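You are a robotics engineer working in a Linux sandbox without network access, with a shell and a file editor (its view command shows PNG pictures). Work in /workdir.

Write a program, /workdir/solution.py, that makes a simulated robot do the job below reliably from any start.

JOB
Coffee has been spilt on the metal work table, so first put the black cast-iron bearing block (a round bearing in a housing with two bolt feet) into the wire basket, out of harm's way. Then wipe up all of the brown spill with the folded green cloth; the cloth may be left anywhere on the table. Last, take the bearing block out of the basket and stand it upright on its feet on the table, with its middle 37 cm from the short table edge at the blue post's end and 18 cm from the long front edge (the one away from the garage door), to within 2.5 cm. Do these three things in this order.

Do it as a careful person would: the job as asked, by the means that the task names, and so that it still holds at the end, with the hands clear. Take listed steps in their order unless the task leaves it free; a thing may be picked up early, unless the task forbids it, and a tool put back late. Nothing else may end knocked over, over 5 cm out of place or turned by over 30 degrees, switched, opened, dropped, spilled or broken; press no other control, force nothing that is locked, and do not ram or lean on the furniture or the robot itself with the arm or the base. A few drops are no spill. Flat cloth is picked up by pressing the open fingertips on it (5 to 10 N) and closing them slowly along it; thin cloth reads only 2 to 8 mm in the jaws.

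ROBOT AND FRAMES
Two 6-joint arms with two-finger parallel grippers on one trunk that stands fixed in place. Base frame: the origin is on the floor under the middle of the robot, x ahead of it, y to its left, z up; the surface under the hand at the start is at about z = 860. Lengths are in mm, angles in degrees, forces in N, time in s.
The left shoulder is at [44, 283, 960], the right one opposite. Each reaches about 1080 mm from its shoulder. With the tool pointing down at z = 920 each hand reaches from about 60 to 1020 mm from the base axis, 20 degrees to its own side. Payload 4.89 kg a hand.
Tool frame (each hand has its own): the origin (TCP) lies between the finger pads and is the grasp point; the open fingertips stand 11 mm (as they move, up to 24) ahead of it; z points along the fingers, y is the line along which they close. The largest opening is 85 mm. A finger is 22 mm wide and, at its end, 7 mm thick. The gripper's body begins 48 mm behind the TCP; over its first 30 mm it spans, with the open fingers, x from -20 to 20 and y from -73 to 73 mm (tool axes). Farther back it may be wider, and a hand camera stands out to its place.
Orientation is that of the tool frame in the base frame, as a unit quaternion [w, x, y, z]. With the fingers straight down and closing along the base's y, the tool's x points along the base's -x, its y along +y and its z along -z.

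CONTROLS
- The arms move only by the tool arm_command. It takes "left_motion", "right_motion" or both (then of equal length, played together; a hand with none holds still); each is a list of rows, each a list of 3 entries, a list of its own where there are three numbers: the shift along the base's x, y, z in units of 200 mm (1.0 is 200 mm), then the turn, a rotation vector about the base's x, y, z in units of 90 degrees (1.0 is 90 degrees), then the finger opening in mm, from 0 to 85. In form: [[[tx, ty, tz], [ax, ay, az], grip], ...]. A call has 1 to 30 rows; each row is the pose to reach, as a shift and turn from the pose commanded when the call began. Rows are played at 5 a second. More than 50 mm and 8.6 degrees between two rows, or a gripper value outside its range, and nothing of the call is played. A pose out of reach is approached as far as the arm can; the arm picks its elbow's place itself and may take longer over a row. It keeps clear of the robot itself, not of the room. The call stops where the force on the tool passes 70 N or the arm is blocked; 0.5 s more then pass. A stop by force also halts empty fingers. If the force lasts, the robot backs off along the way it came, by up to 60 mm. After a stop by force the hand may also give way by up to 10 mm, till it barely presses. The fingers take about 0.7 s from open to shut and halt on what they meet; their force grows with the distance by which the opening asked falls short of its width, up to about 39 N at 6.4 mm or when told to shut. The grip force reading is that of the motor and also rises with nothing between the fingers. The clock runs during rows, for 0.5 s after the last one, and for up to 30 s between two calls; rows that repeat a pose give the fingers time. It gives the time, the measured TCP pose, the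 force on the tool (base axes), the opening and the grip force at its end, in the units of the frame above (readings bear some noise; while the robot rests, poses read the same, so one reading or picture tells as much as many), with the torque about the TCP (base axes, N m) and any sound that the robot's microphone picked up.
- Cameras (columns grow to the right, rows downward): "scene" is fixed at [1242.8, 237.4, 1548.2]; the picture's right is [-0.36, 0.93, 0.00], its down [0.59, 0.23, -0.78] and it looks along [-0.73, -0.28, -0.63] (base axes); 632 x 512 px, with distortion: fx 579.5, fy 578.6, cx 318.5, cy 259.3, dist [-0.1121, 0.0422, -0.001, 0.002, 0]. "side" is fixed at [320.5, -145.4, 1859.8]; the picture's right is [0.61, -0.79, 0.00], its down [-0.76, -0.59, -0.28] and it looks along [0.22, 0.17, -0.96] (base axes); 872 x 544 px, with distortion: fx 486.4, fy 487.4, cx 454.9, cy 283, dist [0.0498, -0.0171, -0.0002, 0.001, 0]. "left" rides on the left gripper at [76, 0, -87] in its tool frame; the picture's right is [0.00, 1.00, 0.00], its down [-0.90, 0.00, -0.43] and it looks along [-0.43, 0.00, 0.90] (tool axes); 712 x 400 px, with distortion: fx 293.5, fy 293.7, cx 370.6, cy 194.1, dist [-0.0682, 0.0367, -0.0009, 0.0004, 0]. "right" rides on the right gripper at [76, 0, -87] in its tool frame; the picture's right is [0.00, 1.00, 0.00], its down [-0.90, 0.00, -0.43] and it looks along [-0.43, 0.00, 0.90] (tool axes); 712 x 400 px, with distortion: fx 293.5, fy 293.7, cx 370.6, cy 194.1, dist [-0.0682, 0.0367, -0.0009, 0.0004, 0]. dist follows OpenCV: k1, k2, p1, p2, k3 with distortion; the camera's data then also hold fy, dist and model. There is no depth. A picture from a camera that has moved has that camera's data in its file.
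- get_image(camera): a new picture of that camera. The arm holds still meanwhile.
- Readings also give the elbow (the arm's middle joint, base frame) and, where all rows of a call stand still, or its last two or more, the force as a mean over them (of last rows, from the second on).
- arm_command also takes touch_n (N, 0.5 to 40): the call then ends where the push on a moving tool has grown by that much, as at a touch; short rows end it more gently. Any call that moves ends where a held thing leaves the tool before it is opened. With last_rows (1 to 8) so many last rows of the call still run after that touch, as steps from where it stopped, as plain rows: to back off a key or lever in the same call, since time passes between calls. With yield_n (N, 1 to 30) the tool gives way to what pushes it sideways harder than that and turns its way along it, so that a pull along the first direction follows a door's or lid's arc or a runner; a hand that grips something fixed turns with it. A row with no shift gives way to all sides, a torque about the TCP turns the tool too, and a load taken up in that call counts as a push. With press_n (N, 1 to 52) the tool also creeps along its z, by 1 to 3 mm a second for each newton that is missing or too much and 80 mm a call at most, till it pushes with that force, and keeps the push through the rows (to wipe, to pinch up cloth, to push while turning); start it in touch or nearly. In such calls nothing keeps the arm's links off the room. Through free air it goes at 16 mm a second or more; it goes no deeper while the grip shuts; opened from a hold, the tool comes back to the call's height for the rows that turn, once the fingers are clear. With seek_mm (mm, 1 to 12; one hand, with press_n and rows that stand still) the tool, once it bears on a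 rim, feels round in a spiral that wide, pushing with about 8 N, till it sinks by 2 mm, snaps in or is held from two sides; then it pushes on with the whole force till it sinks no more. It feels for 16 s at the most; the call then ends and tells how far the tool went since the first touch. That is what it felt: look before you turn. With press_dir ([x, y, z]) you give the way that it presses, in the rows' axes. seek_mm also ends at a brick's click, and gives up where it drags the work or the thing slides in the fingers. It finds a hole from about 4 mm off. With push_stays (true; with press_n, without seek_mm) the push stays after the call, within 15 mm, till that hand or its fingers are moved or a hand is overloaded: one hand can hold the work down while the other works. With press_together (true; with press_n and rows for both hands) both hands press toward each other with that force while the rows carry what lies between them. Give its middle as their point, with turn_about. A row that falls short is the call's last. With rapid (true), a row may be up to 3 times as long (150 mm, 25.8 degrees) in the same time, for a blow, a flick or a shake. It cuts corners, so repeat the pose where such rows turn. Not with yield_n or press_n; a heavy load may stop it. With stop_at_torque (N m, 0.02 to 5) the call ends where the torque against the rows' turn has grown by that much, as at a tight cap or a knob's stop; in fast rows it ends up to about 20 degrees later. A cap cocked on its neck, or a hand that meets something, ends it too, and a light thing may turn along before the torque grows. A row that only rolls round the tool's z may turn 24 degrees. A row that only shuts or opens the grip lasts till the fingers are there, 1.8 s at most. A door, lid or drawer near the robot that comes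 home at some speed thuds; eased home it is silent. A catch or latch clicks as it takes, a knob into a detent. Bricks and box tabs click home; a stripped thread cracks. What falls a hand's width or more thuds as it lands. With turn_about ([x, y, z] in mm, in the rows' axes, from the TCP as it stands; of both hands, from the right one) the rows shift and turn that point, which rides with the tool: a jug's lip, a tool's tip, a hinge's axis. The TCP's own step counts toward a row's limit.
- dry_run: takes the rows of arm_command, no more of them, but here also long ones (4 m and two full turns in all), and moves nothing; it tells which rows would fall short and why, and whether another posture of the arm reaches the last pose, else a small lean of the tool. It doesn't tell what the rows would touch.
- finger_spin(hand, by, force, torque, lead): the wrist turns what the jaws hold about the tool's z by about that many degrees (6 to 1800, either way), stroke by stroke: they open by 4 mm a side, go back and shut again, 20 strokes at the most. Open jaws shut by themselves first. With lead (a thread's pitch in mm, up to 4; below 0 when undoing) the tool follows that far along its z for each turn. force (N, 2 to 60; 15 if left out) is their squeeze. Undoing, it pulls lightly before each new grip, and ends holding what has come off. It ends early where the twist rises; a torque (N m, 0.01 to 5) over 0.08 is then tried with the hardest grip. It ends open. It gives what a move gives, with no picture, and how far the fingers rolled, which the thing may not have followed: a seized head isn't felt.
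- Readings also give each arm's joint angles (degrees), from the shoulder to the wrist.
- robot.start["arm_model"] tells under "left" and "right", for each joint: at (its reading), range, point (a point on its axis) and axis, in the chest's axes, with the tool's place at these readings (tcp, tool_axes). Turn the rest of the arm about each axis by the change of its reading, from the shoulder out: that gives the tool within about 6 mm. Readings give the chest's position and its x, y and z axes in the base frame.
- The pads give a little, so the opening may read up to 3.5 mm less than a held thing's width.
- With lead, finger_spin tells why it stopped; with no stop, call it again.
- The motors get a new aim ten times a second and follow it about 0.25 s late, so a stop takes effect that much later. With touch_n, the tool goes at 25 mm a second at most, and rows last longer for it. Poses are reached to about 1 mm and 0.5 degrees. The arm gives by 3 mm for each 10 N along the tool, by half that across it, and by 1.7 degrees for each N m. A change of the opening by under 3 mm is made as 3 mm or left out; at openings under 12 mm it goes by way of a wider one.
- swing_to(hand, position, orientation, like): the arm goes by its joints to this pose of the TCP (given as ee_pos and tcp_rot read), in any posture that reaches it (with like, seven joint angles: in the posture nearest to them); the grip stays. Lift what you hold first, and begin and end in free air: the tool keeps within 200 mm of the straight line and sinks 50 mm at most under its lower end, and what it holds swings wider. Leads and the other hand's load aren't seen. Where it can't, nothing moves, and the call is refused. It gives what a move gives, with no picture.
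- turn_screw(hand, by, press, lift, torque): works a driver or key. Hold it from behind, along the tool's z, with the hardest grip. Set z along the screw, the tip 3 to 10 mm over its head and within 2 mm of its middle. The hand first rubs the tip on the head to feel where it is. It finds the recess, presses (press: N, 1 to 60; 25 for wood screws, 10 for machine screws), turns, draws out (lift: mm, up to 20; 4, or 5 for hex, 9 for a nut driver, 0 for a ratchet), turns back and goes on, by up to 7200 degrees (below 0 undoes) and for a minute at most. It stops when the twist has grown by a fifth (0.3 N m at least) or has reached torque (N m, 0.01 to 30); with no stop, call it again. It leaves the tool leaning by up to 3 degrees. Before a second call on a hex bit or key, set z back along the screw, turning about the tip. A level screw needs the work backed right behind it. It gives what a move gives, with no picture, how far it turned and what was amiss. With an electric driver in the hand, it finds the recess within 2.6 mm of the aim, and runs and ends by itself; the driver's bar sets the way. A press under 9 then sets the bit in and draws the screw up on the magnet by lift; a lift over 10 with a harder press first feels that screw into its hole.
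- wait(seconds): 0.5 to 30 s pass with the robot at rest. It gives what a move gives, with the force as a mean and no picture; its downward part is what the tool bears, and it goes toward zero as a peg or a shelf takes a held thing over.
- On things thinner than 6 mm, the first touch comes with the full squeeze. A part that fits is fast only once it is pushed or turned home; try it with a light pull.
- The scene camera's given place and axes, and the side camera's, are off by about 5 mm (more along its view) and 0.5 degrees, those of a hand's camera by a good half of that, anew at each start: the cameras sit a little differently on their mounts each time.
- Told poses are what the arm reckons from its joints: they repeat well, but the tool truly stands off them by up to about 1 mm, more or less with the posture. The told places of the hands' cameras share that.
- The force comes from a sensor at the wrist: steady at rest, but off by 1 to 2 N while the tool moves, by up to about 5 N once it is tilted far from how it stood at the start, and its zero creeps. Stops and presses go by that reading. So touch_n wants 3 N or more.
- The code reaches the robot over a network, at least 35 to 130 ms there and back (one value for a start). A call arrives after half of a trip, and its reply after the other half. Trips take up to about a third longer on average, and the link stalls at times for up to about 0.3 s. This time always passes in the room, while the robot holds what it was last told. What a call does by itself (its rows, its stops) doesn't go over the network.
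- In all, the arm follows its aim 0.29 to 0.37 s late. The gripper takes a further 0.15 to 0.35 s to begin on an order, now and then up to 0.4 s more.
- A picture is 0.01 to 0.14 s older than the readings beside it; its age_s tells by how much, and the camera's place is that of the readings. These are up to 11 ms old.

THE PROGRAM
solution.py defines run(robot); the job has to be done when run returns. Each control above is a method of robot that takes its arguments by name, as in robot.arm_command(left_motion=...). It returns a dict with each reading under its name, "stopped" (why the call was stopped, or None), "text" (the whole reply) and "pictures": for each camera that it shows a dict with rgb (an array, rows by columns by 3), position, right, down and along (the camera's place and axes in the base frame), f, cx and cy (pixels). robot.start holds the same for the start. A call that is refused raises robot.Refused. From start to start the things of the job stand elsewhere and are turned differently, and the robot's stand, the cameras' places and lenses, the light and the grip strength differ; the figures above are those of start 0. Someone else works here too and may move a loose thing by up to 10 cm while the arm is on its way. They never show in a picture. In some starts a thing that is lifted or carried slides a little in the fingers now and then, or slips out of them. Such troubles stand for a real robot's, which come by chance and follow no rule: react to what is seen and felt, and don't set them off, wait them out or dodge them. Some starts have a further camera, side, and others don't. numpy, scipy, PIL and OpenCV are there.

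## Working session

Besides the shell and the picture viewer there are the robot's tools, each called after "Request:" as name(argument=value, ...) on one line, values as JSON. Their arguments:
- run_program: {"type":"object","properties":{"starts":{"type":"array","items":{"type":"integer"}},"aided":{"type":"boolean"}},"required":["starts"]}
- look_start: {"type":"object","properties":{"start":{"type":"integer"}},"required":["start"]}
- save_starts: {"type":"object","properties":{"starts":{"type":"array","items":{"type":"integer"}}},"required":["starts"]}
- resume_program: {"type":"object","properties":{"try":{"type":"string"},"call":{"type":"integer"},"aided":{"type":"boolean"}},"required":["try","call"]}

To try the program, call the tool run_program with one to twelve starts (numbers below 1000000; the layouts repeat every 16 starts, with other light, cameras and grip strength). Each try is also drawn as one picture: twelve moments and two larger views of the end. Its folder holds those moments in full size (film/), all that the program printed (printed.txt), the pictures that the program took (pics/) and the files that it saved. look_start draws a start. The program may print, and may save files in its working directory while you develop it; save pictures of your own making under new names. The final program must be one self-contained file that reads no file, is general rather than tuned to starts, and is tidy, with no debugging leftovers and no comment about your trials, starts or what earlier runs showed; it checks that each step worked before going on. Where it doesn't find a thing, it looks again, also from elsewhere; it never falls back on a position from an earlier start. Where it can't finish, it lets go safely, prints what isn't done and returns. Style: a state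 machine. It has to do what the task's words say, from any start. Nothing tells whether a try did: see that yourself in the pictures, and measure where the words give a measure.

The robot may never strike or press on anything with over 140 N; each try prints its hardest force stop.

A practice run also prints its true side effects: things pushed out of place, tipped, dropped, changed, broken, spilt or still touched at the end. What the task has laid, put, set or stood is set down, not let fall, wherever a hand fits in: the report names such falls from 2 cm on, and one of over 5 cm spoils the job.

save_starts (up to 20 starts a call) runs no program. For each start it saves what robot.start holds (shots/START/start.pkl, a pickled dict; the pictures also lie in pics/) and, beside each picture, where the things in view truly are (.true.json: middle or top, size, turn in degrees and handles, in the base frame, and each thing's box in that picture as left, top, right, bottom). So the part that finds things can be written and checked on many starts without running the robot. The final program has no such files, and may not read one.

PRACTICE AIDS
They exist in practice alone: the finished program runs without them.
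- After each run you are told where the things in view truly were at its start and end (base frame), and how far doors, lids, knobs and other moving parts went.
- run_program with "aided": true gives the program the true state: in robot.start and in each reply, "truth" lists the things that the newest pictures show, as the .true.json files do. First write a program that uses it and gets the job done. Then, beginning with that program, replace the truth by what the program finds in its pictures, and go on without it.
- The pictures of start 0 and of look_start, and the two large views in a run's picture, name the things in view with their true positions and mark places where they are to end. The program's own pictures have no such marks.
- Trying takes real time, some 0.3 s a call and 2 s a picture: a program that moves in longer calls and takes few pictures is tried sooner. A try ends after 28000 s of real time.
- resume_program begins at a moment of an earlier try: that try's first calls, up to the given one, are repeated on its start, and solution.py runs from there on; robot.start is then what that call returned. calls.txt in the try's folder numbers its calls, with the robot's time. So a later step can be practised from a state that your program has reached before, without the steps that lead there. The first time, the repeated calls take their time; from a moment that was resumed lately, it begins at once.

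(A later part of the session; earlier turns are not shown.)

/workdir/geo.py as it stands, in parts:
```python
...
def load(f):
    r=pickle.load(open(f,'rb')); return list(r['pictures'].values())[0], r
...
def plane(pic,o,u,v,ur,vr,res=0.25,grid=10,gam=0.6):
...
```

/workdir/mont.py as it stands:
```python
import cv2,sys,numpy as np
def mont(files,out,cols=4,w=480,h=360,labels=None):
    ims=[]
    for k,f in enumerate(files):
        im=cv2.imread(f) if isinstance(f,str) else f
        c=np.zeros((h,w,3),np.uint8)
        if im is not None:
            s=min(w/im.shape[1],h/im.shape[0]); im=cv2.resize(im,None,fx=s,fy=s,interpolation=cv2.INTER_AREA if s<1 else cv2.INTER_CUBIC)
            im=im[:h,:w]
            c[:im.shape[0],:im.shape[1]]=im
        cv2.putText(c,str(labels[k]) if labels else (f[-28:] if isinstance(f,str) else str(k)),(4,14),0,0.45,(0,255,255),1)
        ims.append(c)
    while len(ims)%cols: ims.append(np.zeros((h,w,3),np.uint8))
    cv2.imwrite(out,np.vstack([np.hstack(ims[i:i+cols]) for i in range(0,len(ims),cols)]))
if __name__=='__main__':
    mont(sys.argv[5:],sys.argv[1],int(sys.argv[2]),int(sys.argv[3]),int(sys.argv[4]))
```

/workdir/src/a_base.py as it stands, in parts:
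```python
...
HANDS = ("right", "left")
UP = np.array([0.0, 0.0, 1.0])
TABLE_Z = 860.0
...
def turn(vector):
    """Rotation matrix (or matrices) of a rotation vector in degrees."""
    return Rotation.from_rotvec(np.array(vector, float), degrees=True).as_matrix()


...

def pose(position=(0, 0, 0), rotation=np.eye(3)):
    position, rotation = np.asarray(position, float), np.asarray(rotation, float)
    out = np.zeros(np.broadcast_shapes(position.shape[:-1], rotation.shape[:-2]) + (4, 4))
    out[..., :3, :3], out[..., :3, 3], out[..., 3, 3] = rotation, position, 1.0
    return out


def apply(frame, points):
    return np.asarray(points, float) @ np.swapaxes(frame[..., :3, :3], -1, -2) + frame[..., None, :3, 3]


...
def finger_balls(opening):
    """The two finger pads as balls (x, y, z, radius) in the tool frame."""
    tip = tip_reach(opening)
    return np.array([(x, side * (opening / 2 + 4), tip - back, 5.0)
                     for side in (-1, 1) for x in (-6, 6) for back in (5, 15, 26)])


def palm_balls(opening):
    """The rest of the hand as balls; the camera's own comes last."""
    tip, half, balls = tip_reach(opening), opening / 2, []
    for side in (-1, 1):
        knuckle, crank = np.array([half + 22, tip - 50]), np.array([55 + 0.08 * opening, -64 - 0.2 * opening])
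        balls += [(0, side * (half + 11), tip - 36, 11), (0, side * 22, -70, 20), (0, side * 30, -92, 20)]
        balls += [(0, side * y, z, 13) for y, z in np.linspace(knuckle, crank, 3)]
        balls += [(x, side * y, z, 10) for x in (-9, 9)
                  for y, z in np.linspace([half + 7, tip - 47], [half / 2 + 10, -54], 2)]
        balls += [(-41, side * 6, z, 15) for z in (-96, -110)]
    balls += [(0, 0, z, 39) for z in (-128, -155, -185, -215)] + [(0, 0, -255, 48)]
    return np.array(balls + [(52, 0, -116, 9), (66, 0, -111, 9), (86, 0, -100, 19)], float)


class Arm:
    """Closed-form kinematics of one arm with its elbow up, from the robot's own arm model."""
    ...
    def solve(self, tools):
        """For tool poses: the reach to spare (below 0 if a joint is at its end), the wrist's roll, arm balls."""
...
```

View /workdir/v/a.png

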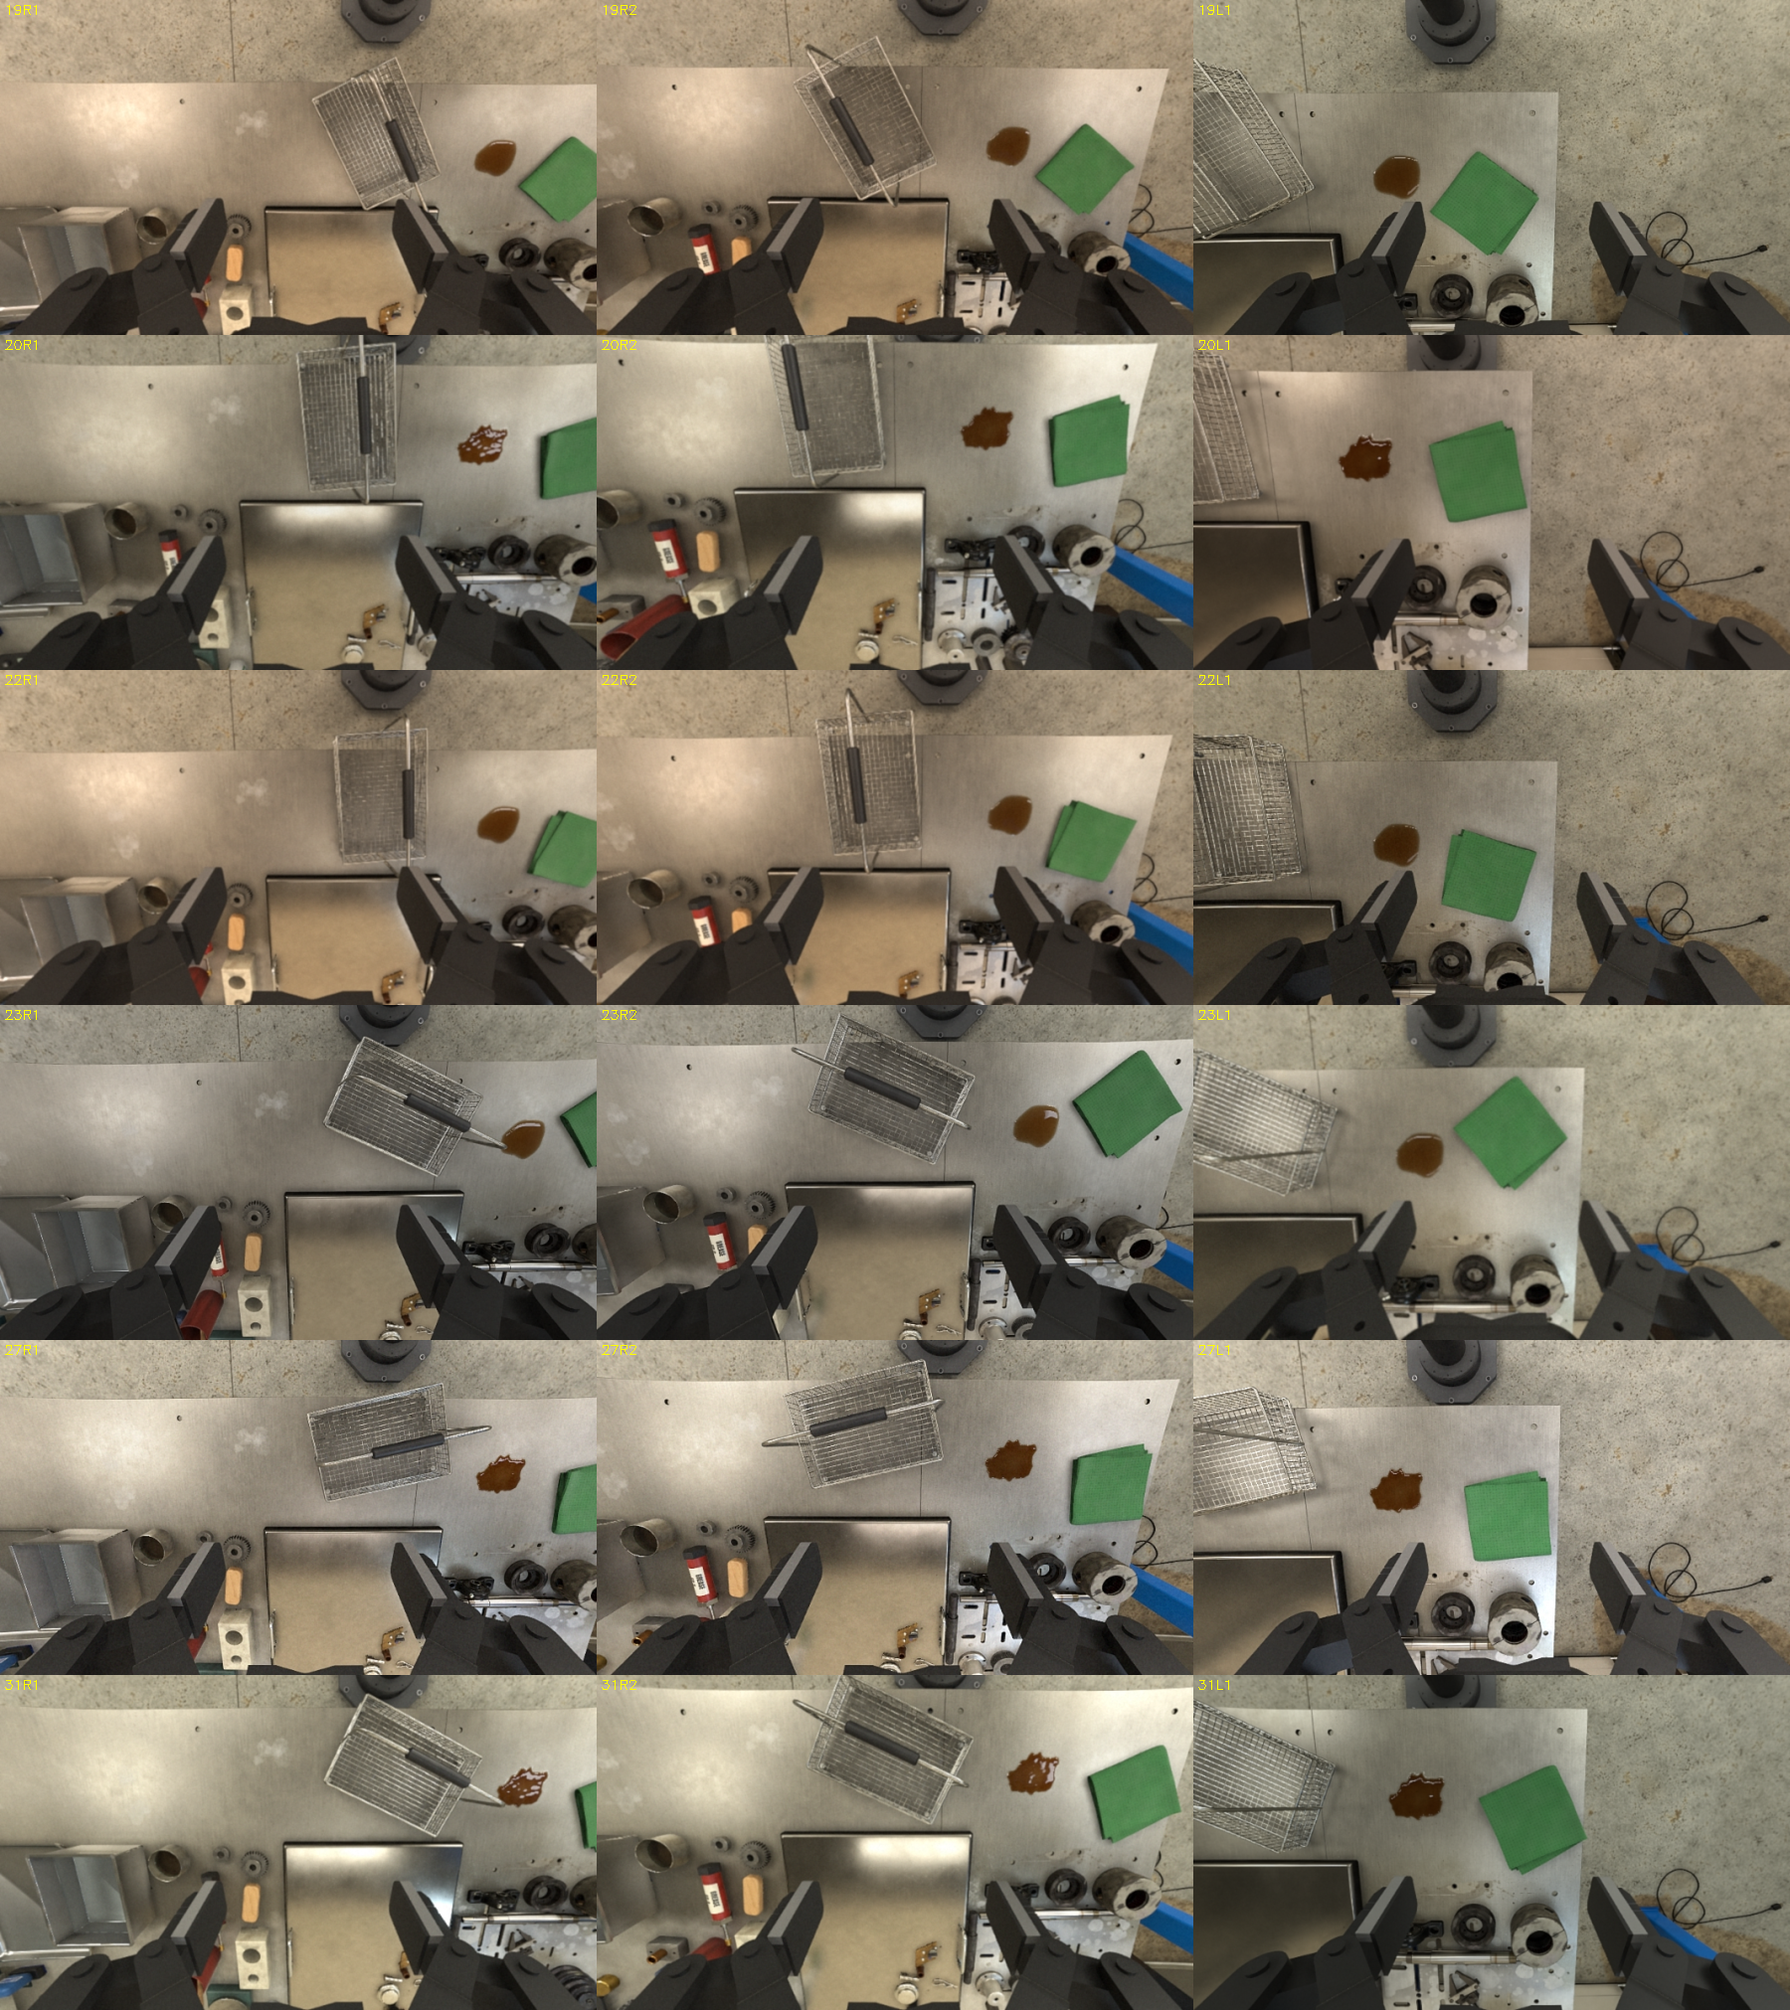

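```bash
cd /workdir && cat > src/b_view.py <<'E'
# ---------------------------------------------------------------- pictures

def sample(image, pixels, outside=0.0):
    """The image's values at (column, row) places."""
    flat = pixels.reshape(-1, 2).astype(np.float32)
    padded = np.resize(flat, (len(flat) // 1024 + 1, 1024, 2))
    values = cv2.remap(image, padded, None, cv2.INTER_LINEAR, borderValue=(outside,) * 3)
    return values.reshape((-1,) + image.shape[2:])[:len(flat)].reshape(pixels.shape[:-1] + image.shape[2:])


class View:
    """One picture with its camera. The robot's own body, given as balls, is masked out."""

    def __init__(self, picture, balls):
        self.place = np.array(picture["position"], float)
        self.axes = np.array([picture["right"], picture["down"], picture["along"]], float)
        self.focal = np.array([picture["f"], picture.get("fy", picture["f"])])
        self.centre = np.array([picture["cx"], picture["cy"]])
        self.dist = np.array(picture.get("dist", np.zeros(5)), float)
        rgb = cv2.GaussianBlur(picture["rgb"].astype(np.float32), (0, 0), 0.6)
        self.colour = np.log(rgb + 12.0)
        self.tone = np.log(rgb.mean(2) + 12.0)
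        rows, columns = self.tone.shape
        coarse = np.stack(np.meshgrid(np.arange(1.5, columns, 4), np.arange(1.5, rows, 4)), -1)
        offsets = balls[:, :3] - self.place
        depth = self.rays(coarse) @ offsets.T
        hidden = (depth > 0) & (np.sum(offsets ** 2, 1) - depth ** 2 < balls[:, 3] ** 2)
        self.clear = cv2.resize((~hidden.any(-1)).astype(np.float32), (columns, rows))
        self.clear[[0, 1, -2, -1]] = self.clear[:, [0, 1, -2, -1]] = 0
        self.usual = float(np.percentile(self.tone[self.clear > 0.5], 60))

    def project(self, points):
        local = (np.asarray(points, float) - self.place) @ self.axes.T
        flat = np.clip(local[..., :2] / np.maximum(local[..., 2:], 1e-3), -3, 3)
        x, y = flat[..., 0], flat[..., 1]
        k1, k2, p1, p2, k3 = self.dist
        square = np.minimum(x * x + y * y, 2.2)
        gain = 1 + square * (k1 + square * (k2 + square * k3))
        bent = np.stack([x * gain + 2 * p1 * x * y + p2 * (square + 2 * x * x),
                         y * gain + 2 * p2 * x * y + p1 * (square + 2 * y * y)], -1)
        return bent * self.focal + self.centre

    def rays(self, pixels):
        flat = (np.asarray(pixels, float).reshape(-1, 1, 2) - self.centre) / self.focal
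        straight = cv2.undistortPoints(flat, np.eye(3), self.dist)[:, 0]
        rays = np.column_stack([straight, np.ones(len(straight))]) @ self.axes
        return (rays / np.linalg.norm(rays, axis=1, keepdims=True)).reshape(np.shape(pixels)[:-1] + (3,))

    def sees(self, points):
        return sample(self.clear, self.project(points)) > 0.9

    def scale(self, point):
        """Pixels to the mm at a point."""
        return float(self.focal[0] / max((point - self.place) @ self.axes[2], 30.0))

    def from_above(self, image, grid):
        """The image's values at the grid's points, and which of these are in sight."""
        pixels = self.project(grid)
        return sample(image, pixels), sample(self.clear, pixels) > 0.9


def level_grid(frame, xs, ys, z):
    """Points on a level plane, indexed [x, y], in the axes of a frame that lies on the table."""
    x, y = np.meshgrid(xs, ys, indexing="ij")
    return apply(frame, np.stack([x, y, np.full(x.shape, z - frame[2, 3])], -1))


def blobs(mask, least):
    """The masks of connected patches of at least so many cells, the largest first."""
    labels, _ = ndimage.label(mask)
    sizes = np.bincount(labels.ravel())
    return [labels == k for k in np.argsort(-sizes) if k and sizes[k] >= least]


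def rectangle(points):
    """The pose (x along the long side) and the two sizes of the least rectangle round level points."""
    centre, size, tilt = cv2.minAreaRect(points[:, :2].astype(np.float32))
    yaw = tilt if size[0] >= size[1] else tilt + 90
    return pose([*centre, points[0, 2]], turn(yaw * UP)), max(size), min(size)


# ---------------------------------------------------------------- table, cloth and spill

def edge_strength(view, frame, offsets, stations):
    """For lines across a frame's x axis: how strongly the picture changes there, stretch by stretch."""
    colour, seen = view.from_above(view.colour, level_grid(frame, offsets, stations, TABLE_Z))
    change = np.zeros_like(colour)
    change[1:-1] = colour[2:] - colour[:-2]
    stretches = (len(offsets), -1, 20)
    strength = np.linalg.norm(change.reshape(*stretches, 3).mean(2), axis=-1)
    seen = ndimage.minimum_filter1d(seen.reshape(stretches).all(2), 5, axis=0)
    return np.where(seen, np.minimum(strength, 0.15), np.nan)


def find_edge(views, frames, offsets, stations):
    """The first line, counted along the offsets, that lies at the table's height in all views."""
    scores = np.zeros((len(frames), len(offsets)))
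    for k, frame in enumerate(frames):
        lines = []
        for view in views:
            strength = edge_strength(view, frame, offsets, stations)
            count = np.isfinite(strength).sum(1)
            mean = np.nansum(strength, 1) / np.maximum(count, 1)
            lines.append(np.where(count >= 4, 0.7 * ndimage.maximum_filter1d(mean, 5) + 0.3 * mean, np.nan))
        count = np.isfinite(lines).sum(0)
        scores[k] = np.where(count >= 2, np.exp(np.nansum(np.log(np.maximum(lines, 1e-3)), 0) / np.maximum(count, 1)), 0)
    return scores
E
cat > tv.py <<'E'
import pickle,numpy as np,cv2,glob,time
from mont import mont
for f in sorted(glob.glob('src/[a-c]_*.py')): exec(open(f).read())
def tool_of(st,h):
    q=st[h+'_tcp_rot']; return pose(st[h+'_ee_pos'],Rotation.from_quat(list(q[1:])+list(q[:1])).as_matrix())
def balls_of(st,start,cam):
    out=[]
    for h in HANDS:
        T=tool_of(st,h); w=min(85,max(0,st[h+'_gripper_width']))
        b=np.vstack([finger_balls(w),palm_balls(w)])
        if h==cam: b=b[b[:,0]<45]
        out.append(np.column_stack([apply(T,b[:,:3]),b[:,3]+(5 if h==cam else 15)]))
        c=Arm(start,h).solve(T)[2]
        out.append(np.column_stack([c,np.full(len(c),65.)]))
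    return np.vstack(out)
S=(18,19,20,22,23,27,31,41)
def data(s):
    d=pickle.load(open(f'runs/009_start{s}/data.pkl','rb'))
    V={t:View(v['pic'],balls_of(v['state'],d['start'],v['cam'])) for t,v in d['shots'].items()}
    for t in V: V[t].rgb=d['shots'][t]['pic']['rgb']
    tr={}
    for v in d['shots'].values():
        for t in v['truth']: tr[t['name']]=t
    return V,tr,d
E
cat > t1.py <<'E'
from tv import *
import matplotlib; matplotlib.use('Agg'); import matplotlib.pyplot as plt
E
python3 t1.py; cat > t1.py <<'E'
from tv import *
V,tr,d=data(23)
ims=[]
for t,v in V.items():
    im=v.rgb[...,::-1].copy(); im[v.clear<0.9,2]=160; ims.append(im)
mont(ims,'v/a.png',4,480,300,list(V))
for s in S:
    V,tr,d=data(s); st=tr['table front strip']['top']; ex,ey=st[0]-135,st[1]+790
    vs=[V[k] for k in ('R1','L1','R2','L2')]
    t0=time.time()
    yaws=np.arange(-4,4.1,0.5); off=np.arange(250,800,2.)
    sc=find_edge(vs,[pose([0,0,860],turn(y*UP)) for y in yaws],off,np.arange(-520,280,2.))
    m=sc.max(0); pk=[i for i in np.argsort(-m) if m[i]==m[max(0,i-8):i+9].max()][:4]
    print(s,'front',ex,[(off[i],yaws[sc[:,i].argmax()],round(m[i],3)) for i in pk],round(time.time()-t0,1))
    off=np.arange(-700,0,2.)
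    sc=find_edge(vs,[pose([ex,0,860],turn((y-90)*UP)) for y in yaws],off,np.arange(0,400,2.))
    m=sc.max(0); pk=[i for i in np.argsort(-m) if m[i]==m[max(0,i-8):i+9].max()][:4]
    print(s,'left',ey,[(-off[i],yaws[sc[:,i].argmax()],round(m[i],3)) for i in pk])
E
python3 t1.py | sed 's/np.float64//g'
```

```text
18 front 490.0 [((490.0), (0.0), (0.124)), ((762.0), (3.0), (0.096)), ((792.0), (-3.0), (0.094)), ((672.0), (-3.5), (0.088))] 0.7
18 left 420.0 [((414.0), (0.0), (0.121)), ((232.0), (-4.0), (0.09)), ((462.0), (-4.0), (0.075)), ((368.0), (0.0), (0.068))]
19 front 490.0 [((494.0), (-0.5), (0.125)), ((782.0), (-0.5), (0.103)), ((626.0), (2.5), (0.06)), ((392.0), (-3.0), (0.059))] 0.6
19 left 370.0 [((362.0), (0.0), (0.15)), ((318.0), (-0.5), (0.08)), ((506.0), (-3.5), (0.067)), ((86.0), (4.0), (0.063))]
20 front 390.0 [((388.0), (0.0), (0.134)), ((674.0), (1.0), (0.093)), ((698.0), (-4.0), (0.084)), ((784.0), (3.5), (0.079))] 0.6
20 left 320.0 [((314.0), (-0.5), (0.144)), ((118.0), (3.0), (0.083)), ((144.0), (-1.5), (0.081)), ((32.0), (4.0), (0.058))]
22 front 490.0 [((488.0), (0.0), (0.109)), ((784.0), (-1.5), (0.109)), ((622.0), (-0.5), (0.07)), ((440.0), (3.5), (0.067))] 0.6
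22 left 370.0 [((362.0), (0.0), (0.116)), ((162.0), (-4.0), (0.076)), ((316.0), (0.5), (0.074)), ((510.0), (-3.5), (0.069))]
23 front 440.0 [((438.0), (0.0), (0.122)), ((720.0), (0.5), (0.098)), ((738.0), (-2.0), (0.098)), ((564.0), (-3.5), (0.073))] 0.6
23 left 420.0 [((408.0), (1.5), (0.095)), ((364.0), (0.0), (0.085)), ((244.0), (-3.0), (0.071)), ((174.0), (-1.5), (0.06))]
27 front 440.0 [((442.0), (0.0), (0.124)), ((738.0), (-1.5), (0.106)), ((592.0), (4.0), (0.088)), ((636.0), (-0.5), (0.066))] 0.7
27 left 370.0 [((364.0), (0.0), (0.149)), ((186.0), (0.0), (0.092)), ((46.0), (-4.0), (0.06)), ((514.0), (-3.5), (0.059))]
31 front 390.0 [((394.0), (0.0), (0.112)), ((678.0), (0.5), (0.099)), ((550.0), (-2.5), (0.078)), ((578.0), (-4.0), (0.076))] 0.6
31 left 420.0 [((414.0), (0.0), (0.121)), ((244.0), (-2.0), (0.077)), ((78.0), (4.0), (0.06)), ((466.0), (-3.0), (0.056))]
41 front 440.0 [((444.0), (0.0), (0.125)), ((724.0), (1.0), (0.112)), ((572.0), (4.0), (0.062)), ((414.0), (4.0), (0.058))] 0.6
41 left 420.0 [((418.0), (-0.5), (0.129)), ((200.0), (4.0), (0.091)), ((366.0), (1.0), (0.078)), ((62.0), (1.5), (0.055))]Traceback (most recent call last):
  File "/workdir/t1.py", line 2, in <module>
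    import matplotlib; matplotlib.use('Agg'); import matplotlib.pyplot as plt
    ^^^^^^^^^^^^^^^^^
ModuleNotFoundError: No module named 'matplotlib'
```

View /workdir/v/a.png

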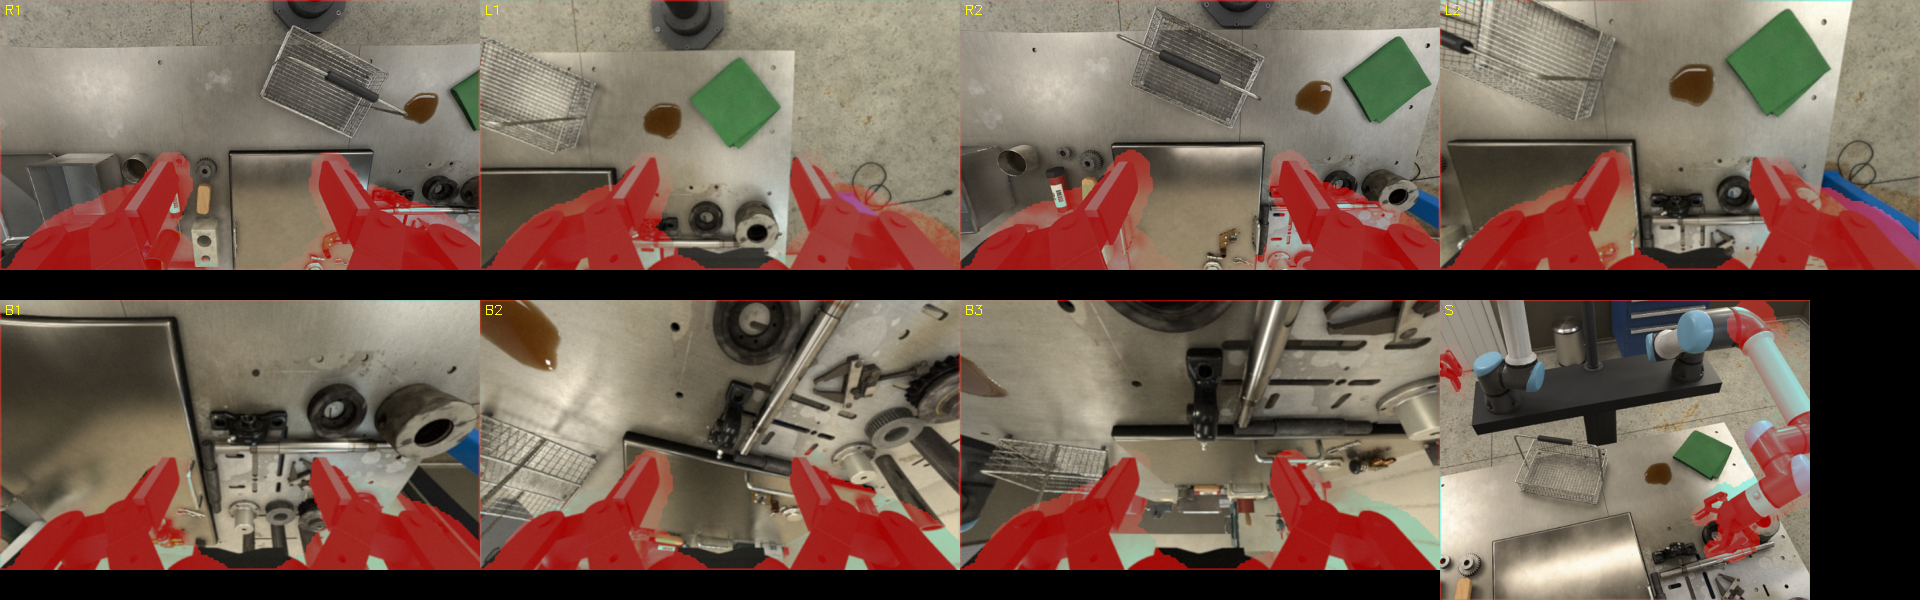

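```bash
cd /workdir && python3 - <<'E'
s=open('src/a_base.py').read()
s=s.replace("balls += [(0, 0, z, 39) for z in (-128, -155, -185, -215)] + [(0, 0, -255, 48)]","balls += [(0, 0, z, 39) for z in (-128, -155, -185, -215)] + [(0, 0, -255, 48), (0, 0, -69, 21), (0, 0, -95, 24)]")
open('src/a_base.py','w').write(s)
s=open('src/b_view.py').read()
i=s.index('def edge_strength')
s=s[:i]+'''def line_evidence(view, frame, offsets, stations):
    """For lines across a frame's x axis, on the table's level: how far each stands out along its length."""
    colour, seen = view.from_above(view.colour, level_grid(frame, offsets, stations, TABLE_Z))
    stretches = (len(offsets), -1, 20)
    change = np.gradient(colour.reshape(*stretches, 3).mean(2), axis=0)
    strength = np.linalg.norm(change, axis=-1)
    beside = np.maximum(np.roll(strength, 4, 0), np.roll(strength, -4, 0))
    seen = ndimage.minimum_filter1d(seen.reshape(stretches).all(2), 9, axis=0)
    standing = np.clip((strength - beside) / (strength + beside + 0.01), 0, 0.6) * seen
    mean = standing.sum(1) / np.maximum(seen.sum(1), 1)
    return 0.7 * ndimage.maximum_filter1d(mean, 5) + 0.3 * mean, seen.sum(1) >= 4


def find_edge(views, frames, offsets, stations):
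    """The best line on which the views agree: its frame and its score."""
    scores = np.zeros((len(frames), len(offsets)))
    for k, frame in enumerate(frames):
        evidence, seen = np.moveaxis([line_evidence(view, frame, offsets, stations) for view in views], 1, 0)
        count = seen.sum(0)
        scores[k] = (count >= 2) * np.prod(np.where(seen, evidence, 1), 0) ** (1 / np.maximum(count, 1))
    return scores
'''
open('src/b_view.py','w').write(s)
E
python3 t1.py | sed 's/np.float64//g'
```

```text
18 front 490.0 [((490.0), (0.0), (0.482)), ((792.0), (-4.0), (0.252)), ((772.0), (0.0), (0.233)), ((688.0), (0.0), (0.207))] 0.6
18 left 420.0 [((412.0), (0.5), (0.386)), ((578.0), (-4.0), (0.219)), ((2.0), (-2.0), (0.202)), ((530.0), (-2.5), (0.193))]
19 front 490.0 [((494.0), (-0.5), (0.476)), ((786.0), (0.0), (0.256)), ((348.0), (-3.5), (0.167)), ((370.0), (1.5), (0.166))] 0.7
19 left 370.0 [((362.0), (0.0), (0.598)), ((574.0), (2.5), (0.231)), ((502.0), (-1.0), (0.223)), ((526.0), (2.5), (0.217))]
20 front 390.0 [((388.0), (0.0), (0.531)), ((798.0), (1.5), (0.194)), ((342.0), (3.0), (0.189)), ((674.0), (0.0), (0.162))] 0.7
20 left 320.0 [((314.0), (-0.5), (0.498)), ((4.0), (1.0), (0.231)), ((432.0), (-3.0), (0.204)), ((500.0), (-0.5), (0.192))]
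22 front 490.0 [((488.0), (0.0), (0.352)), ((782.0), (0.0), (0.283)), ((352.0), (-2.5), (0.207)), ((454.0), (4.0), (0.175))] 0.6
22 left 370.0 [((360.0), (0.5), (0.448)), ((570.0), (3.0), (0.224)), ((6.0), (1.0), (0.223)), ((528.0), (-2.0), (0.215))]
23 front 440.0 [((438.0), (0.0), (0.432)), ((344.0), (4.0), (0.185)), ((798.0), (-3.0), (0.183)), ((376.0), (-3.5), (0.159))] 0.6
23 left 420.0 [((406.0), (0.0), (0.355)), ((8.0), (1.0), (0.213)), ((464.0), (-3.0), (0.194)), ((366.0), (0.0), (0.187))]
27 front 440.0 [((442.0), (0.0), (0.407)), ((738.0), (0.0), (0.254)), ((796.0), (-4.0), (0.2)), ((378.0), (-4.0), (0.195))] 0.6
27 left 370.0 [((364.0), (0.0), (0.488)), ((172.0), (4.0), (0.224)), ((454.0), (0.5), (0.222)), ((104.0), (-4.0), (0.221))]
31 front 390.0 [((394.0), (0.0), (0.421)), ((796.0), (-1.5), (0.198)), ((338.0), (4.0), (0.167)), ((510.0), (-3.0), (0.153))] 0.6
31 left 420.0 [((414.0), (-0.5), (0.3)), ((2.0), (-2.0), (0.233)), ((468.0), (1.5), (0.23)), ((568.0), (0.5), (0.222))]
41 front 440.0 [((444.0), (0.0), (0.421)), ((370.0), (-0.5), (0.17)), ((798.0), (3.0), (0.16)), ((562.0), (0.0), (0.142))] 0.6
41 left 420.0 [((418.0), (0.0), (0.476)), ((4.0), (-4.0), (0.229)), ((550.0), (-1.0), (0.199)), ((506.0), (3.0), (0.196))]
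```

```bash
cd /workdir && python3 - <<'E'
s=open('src/b_view.py').read()
s=s.replace("""    beside = np.maximum(np.roll(strength, 4, 0), np.roll(strength, -4, 0))""","""    beside = sum(np.roll(strength, shift, 0) for shift in (-5, -4, 4, 5)) / 4""")
s=s.replace("np.clip((strength - beside) / (strength + beside + 0.01), 0, 0.6) * seen","np.clip((strength - beside) / (strength + beside + 0.01), -0.7, 0.7) * seen")
s=s.replace("    return 0.7 * ndimage.maximum_filter1d(mean, 5) + 0.3 * mean, seen.sum(1) >= 4","    return np.maximum(0.8 * ndimage.maximum_filter1d(mean, 7) + 0.2 * mean, 0.02), seen.sum(1) >= 5")
open('src/b_view.py','w').write(s)
E
python3 t1.py | sed 's/np.float64//g'; cat > t2.py <<'E'
from tv import *
for s in S:
    V,tr,d=data(s); st=tr['table front strip']['top']; ex,ey=st[0]-135,st[1]+790
    o=[]
    for k in ('L1','L2','R2','R1'):
        off=np.arange(ex-30,ex+30,2.)
        e,ok=line_evidence(V[k],pose([0,0,860]),off,np.arange(-520,280,2.))
        off2=np.arange(-ey-30,-ey+30,2.)
        e2,ok2=line_evidence(V[k],pose([ex,0,860],turn(-90*UP)),off2,np.arange(0,400,2.))
        o.append('%s f%+.0f(%.2f) l%+.0f(%.2f)'%(k,off[e.argmax()]-ex,e.max(),-off2[e2.argmax()]-ey,e2.max()))
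    print(s,*o,sep=' | ')
E
python3 t2.py
```

```text
18 front 490.0 [((490.0), (0.0), (0.584)), ((792.0), (-4.0), (0.344)), ((730.0), (-0.5), (0.195)), ((538.0), (0.0), (0.189))] 0.8
18 left 420.0 [((416.0), (-0.5), (0.517)), ((4.0), (2.5), (0.22)), ((556.0), (-3.0), (0.197)), ((578.0), (-4.0), (0.195))]
19 front 490.0 [((494.0), (-0.5), (0.541)), ((792.0), (-4.0), (0.358)), ((350.0), (3.0), (0.142)), ((392.0), (-3.5), (0.132))] 0.7
19 left 370.0 [((362.0), (0.0), (0.699)), ((570.0), (2.5), (0.244)), ((6.0), (4.0), (0.207)), ((320.0), (-1.0), (0.189))]
20 front 390.0 [((388.0), (0.0), (0.607)), ((794.0), (2.0), (0.296)), ((674.0), (0.0), (0.244)), ((336.0), (4.0), (0.166))] 0.7
20 left 320.0 [((314.0), (-0.5), (0.6)), ((4.0), (1.0), (0.283)), ((432.0), (-3.0), (0.265)), ((260.0), (1.0), (0.198))]
22 front 490.0 [((488.0), (0.0), (0.45)), ((796.0), (-4.0), (0.344)), ((348.0), (3.0), (0.183)), ((718.0), (3.0), (0.157))] 0.6
22 left 370.0 [((360.0), (0.0), (0.574)), ((2.0), (2.5), (0.255)), ((568.0), (3.0), (0.213)), ((444.0), (2.0), (0.174))]
23 front 440.0 [((438.0), (0.0), (0.51)), ((798.0), (2.0), (0.261)), ((720.0), (0.5), (0.228)), ((372.0), (-1.5), (0.109))] 0.7
23 left 420.0 [((408.0), (1.0), (0.482)), ((6.0), (1.5), (0.277)), ((364.0), (0.0), (0.25)), ((572.0), (-0.5), (0.19))]
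27 front 440.0 [((442.0), (0.0), (0.489)), ((798.0), (-4.0), (0.312)), ((736.0), (0.0), (0.195)), ((378.0), (-4.0), (0.18))] 0.7
27 left 370.0 [((364.0), (0.0), (0.548)), ((104.0), (-4.0), (0.246)), ((8.0), (4.0), (0.233)), ((334.0), (4.0), (0.221))]
31 front 390.0 [((394.0), (0.0), (0.505)), ((792.0), (-1.0), (0.301)), ((678.0), (0.0), (0.281)), ((366.0), (0.5), (0.166))] 0.7
31 left 420.0 [((412.0), (0.0), (0.418)), ((2.0), (-2.0), (0.286)), ((466.0), (-3.0), (0.219)), ((540.0), (-4.0), (0.173))]
41 front 440.0 [((444.0), (0.0), (0.524)), ((796.0), (4.0), (0.275)), ((730.0), (0.5), (0.197)), ((572.0), (4.0), (0.114))] 0.7
41 left 420.0 [((416.0), (0.0), (0.601)), ((582.0), (-2.5), (0.215)), ((2.0), (-3.5), (0.214)), ((476.0), (1.0), (0.188))]
18 | L1 f+2(0.64) l-4(0.66) | L2 f-2(0.70) l-2(0.66) | R2 f+0(0.55) l-12(0.54) | R1 f+2(0.50) l+30(0.02)
19 | L1 f+4(0.49) l-8(0.70) | L2 f+4(0.47) l-8(0.70) | R2 f+2(0.57) l-6(0.70) | R1 f+2(0.57) l+30(0.02)
20 | L1 f-2(0.66) l-8(0.59) | L2 f-30(0.02) l-6(0.65) | R2 f-4(0.59) l-12(0.58) | R1 f-4(0.59) l+30(0.02)
22 | L1 f+2(0.41) l-12(0.70) | L2 f+4(0.47) l-14(0.70) | R2 f-4(0.60) l-2(0.70) | R1 f-4(0.56) l+30(0.02)
23 | L1 f+2(0.54) l-12(0.70) | L2 f+24(0.25) l-14(0.70) | R2 f-2(0.57) l+0(0.58) | R1 f-2(0.46) l+30(0.02)
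27 | L1 f+6(0.56) l-6(0.69) | L2 f+28(0.23) l-8(0.54) | R2 f+0(0.52) l-8(0.44) | R1 f+0(0.49) l+30(0.02)
31 | L1 f-2(0.62) l-6(0.52) | L2 f-30(0.02) l-4(0.56) | R2 f+6(0.63) l-14(0.37) | R1 f+6(0.52) l+30(0.02)
41 | L1 f+2(0.50) l-2(0.70) | L2 f+26(0.17) l-2(0.70) | R2 f+4(0.56) l-8(0.61) | R1 f+4(0.52) l+30(0.02)
```

View /workdir/start0/pics/000_side.png

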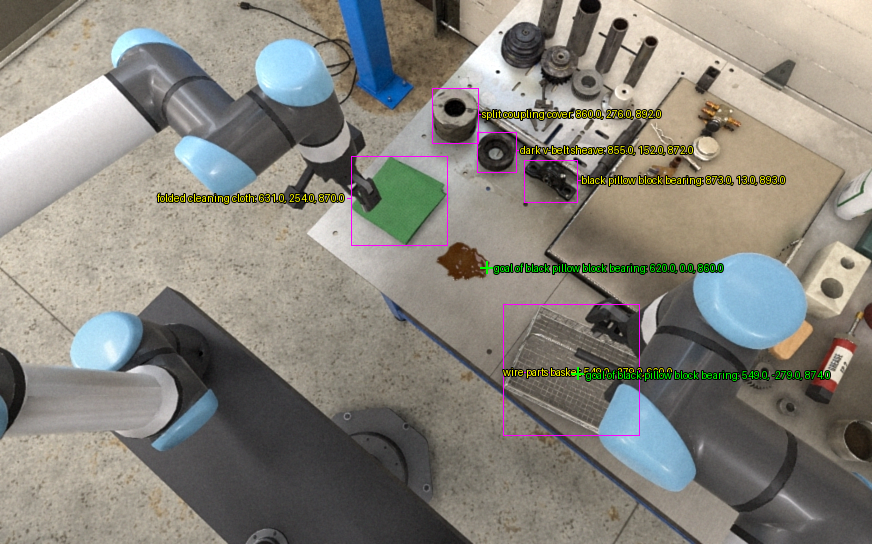

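```bash
cd /workdir && ls start0 start0/pics; python3 -c "
import json
for t in json.load(open('shots/0/pics/000_side.true.json'))['things']: print(t)" 2>&1 | cut -c1-250
```

```text
start0:
pics

start0/pics:
000_left.json
000_left.png
000_right.json
000_right.png
000_scene.json
000_scene.png
000_side.json
000_side.png
{'name': 'black pillow block bearing', 'centre': [873.0, 13.0, 893.0], 'size': [125.0, 32.0, 66.0], 'yaw': -90.0, 'tilt': 0, 'foot_top_z': [860.0, 926.0], 'box': [524, 160, 577, 202]}
{'name': 'wire parts basket', 'top': [549.0, -279.0, 874.0], 'size': [162.0, 242.0], 'yaw': -167.0}
{'name': 'folded cleaning cloth', 'centre': [631.0, 254.0, 870.0], 'size': [161.0, 168.0, 20.0], 'yaw': 94.0, 'tilt': 0, 'foot_top_z': [860.0, 880.0], 'box': [351, 156, 447, 245]}
{'name': 'table front strip', 'top': [575.0, -420.0, 860.0], 'size': [1500.0, 250.0], 'yaw': -90.0}
{'name': 'wire parts basket', 'centre': [549.0, -279.0, 960.0], 'size': [174.0, 261.0, 200.0], 'yaw': -167.0, 'tilt': 0, 'foot_top_z': [860.0, 1060.0], 'handles': [[549.0, -279.0, 1052.0]], 'box': [503, 304, 639, 435]}
{'name': 'split coupling cover', 'centre': [860.0, 276.0, 892.0], 'size': [102.0, 102.0, 64.0], 'yaw': -90.0, 'tilt': 0, 'foot_top_z': [860.0, 924.0], 'box': [432, 88, 478, 143]}
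{'name': 'dark v-belt sheave', 'centre': [855.0, 152.0, 872.0], 'size': [87.0, 87.0, 24.0], 'yaw': -90.0, 'tilt': 0, 'foot_top_z': [860.0, 884.0], 'box': [477, 132, 516, 172]}
```

```bash
cd /workdir && cat > t2.py <<'E'
from tv import *
import geo
ims=[]
for s in (18,19,20,41):
    V,tr,d=data(s); st=tr['table front strip']['top']; ex,ey=st[0]-135,st[1]+790
    for k in ('L1','R2'):
        ims.append(geo.plane(d['shots'][k]['pic'],[ex,ey,860],[0,1,0],[-1,0,0],(-80,40),(-80,30),0.3,10,0.9))
mont(ims,'v/a.png',4,400,366)
E
python3 t2.py
```

```text
(no output)
```

View /workdir/v/a.png

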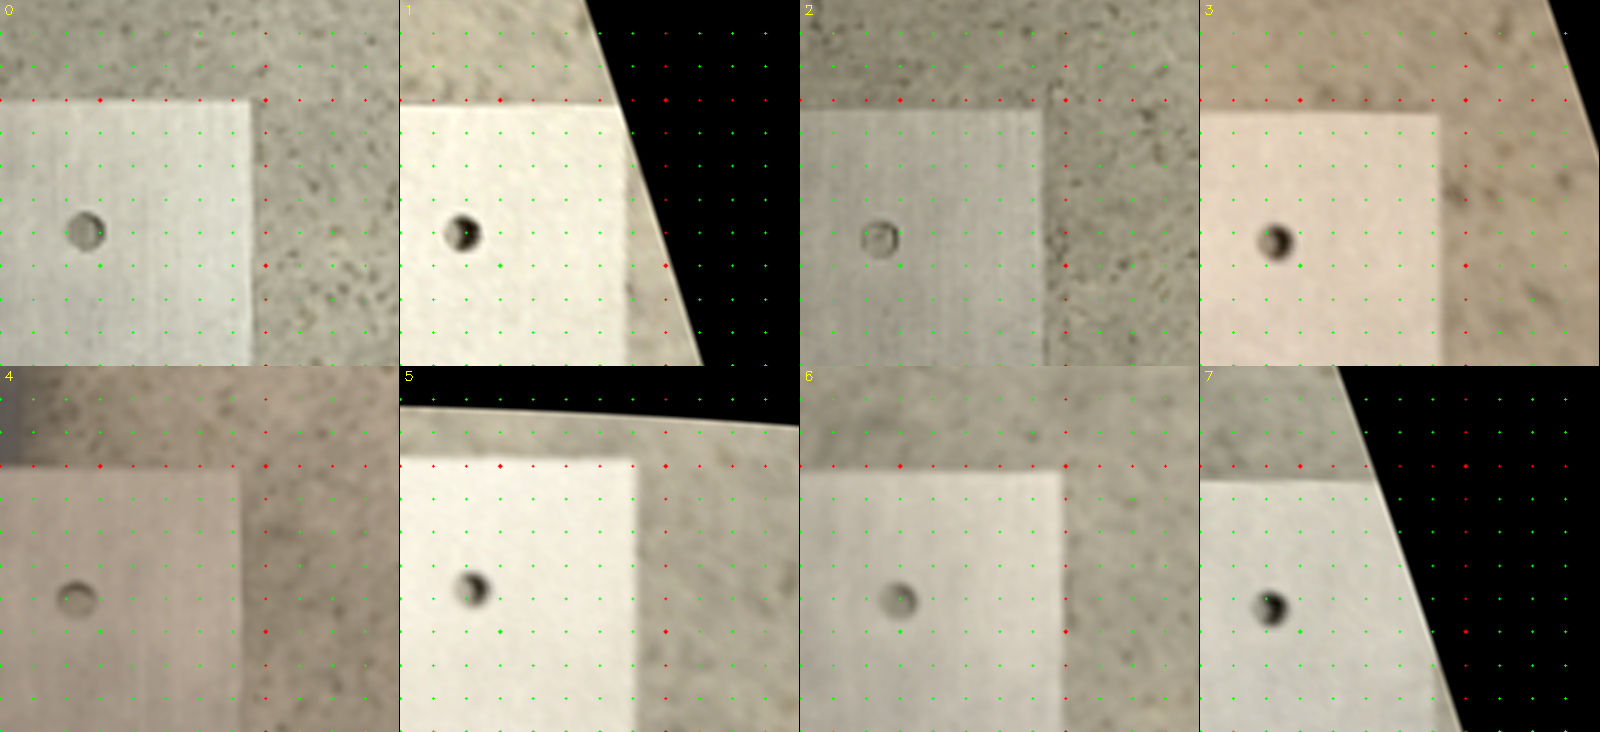

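```bash
cd /workdir && cat > t2.py <<'E'
from tv import *
import geo
ims=[]
for s in (18,41,27):
    V,tr,d=data(s); B=np.array(tr['black pillow block bearing']['centre'])
    for k in ('L2','B1','B2','B3'):
        v=V[k]; c=v.project(B); r=int(85*v.scale(B))
        M=np.array([[240/r,0,240-c[0]*240/r],[0,240/r,240-c[1]*240/r]])
        im=cv2.warpAffine(v.rgb[...,::-1],M,(480,480),flags=cv2.INTER_CUBIC)
        im=(255*(im/255.)**0.6).astype(np.uint8).copy()
        for p in [(x,y,z) for x in(-16,16) for y in (-62.5,62.5) for z in (-33,-20)]+[(0,0,33),(0,0,0)]:
            q=v.project(B+p)@M[:,:2].T+M[:,2]; cv2.circle(im,tuple(int(a) for a in q),2,(0,0,255),-1)
        ims.append(im)
mont(ims,'v/a.png',4,480,480)
E
python3 t2.py
```

```text
(no output)
```

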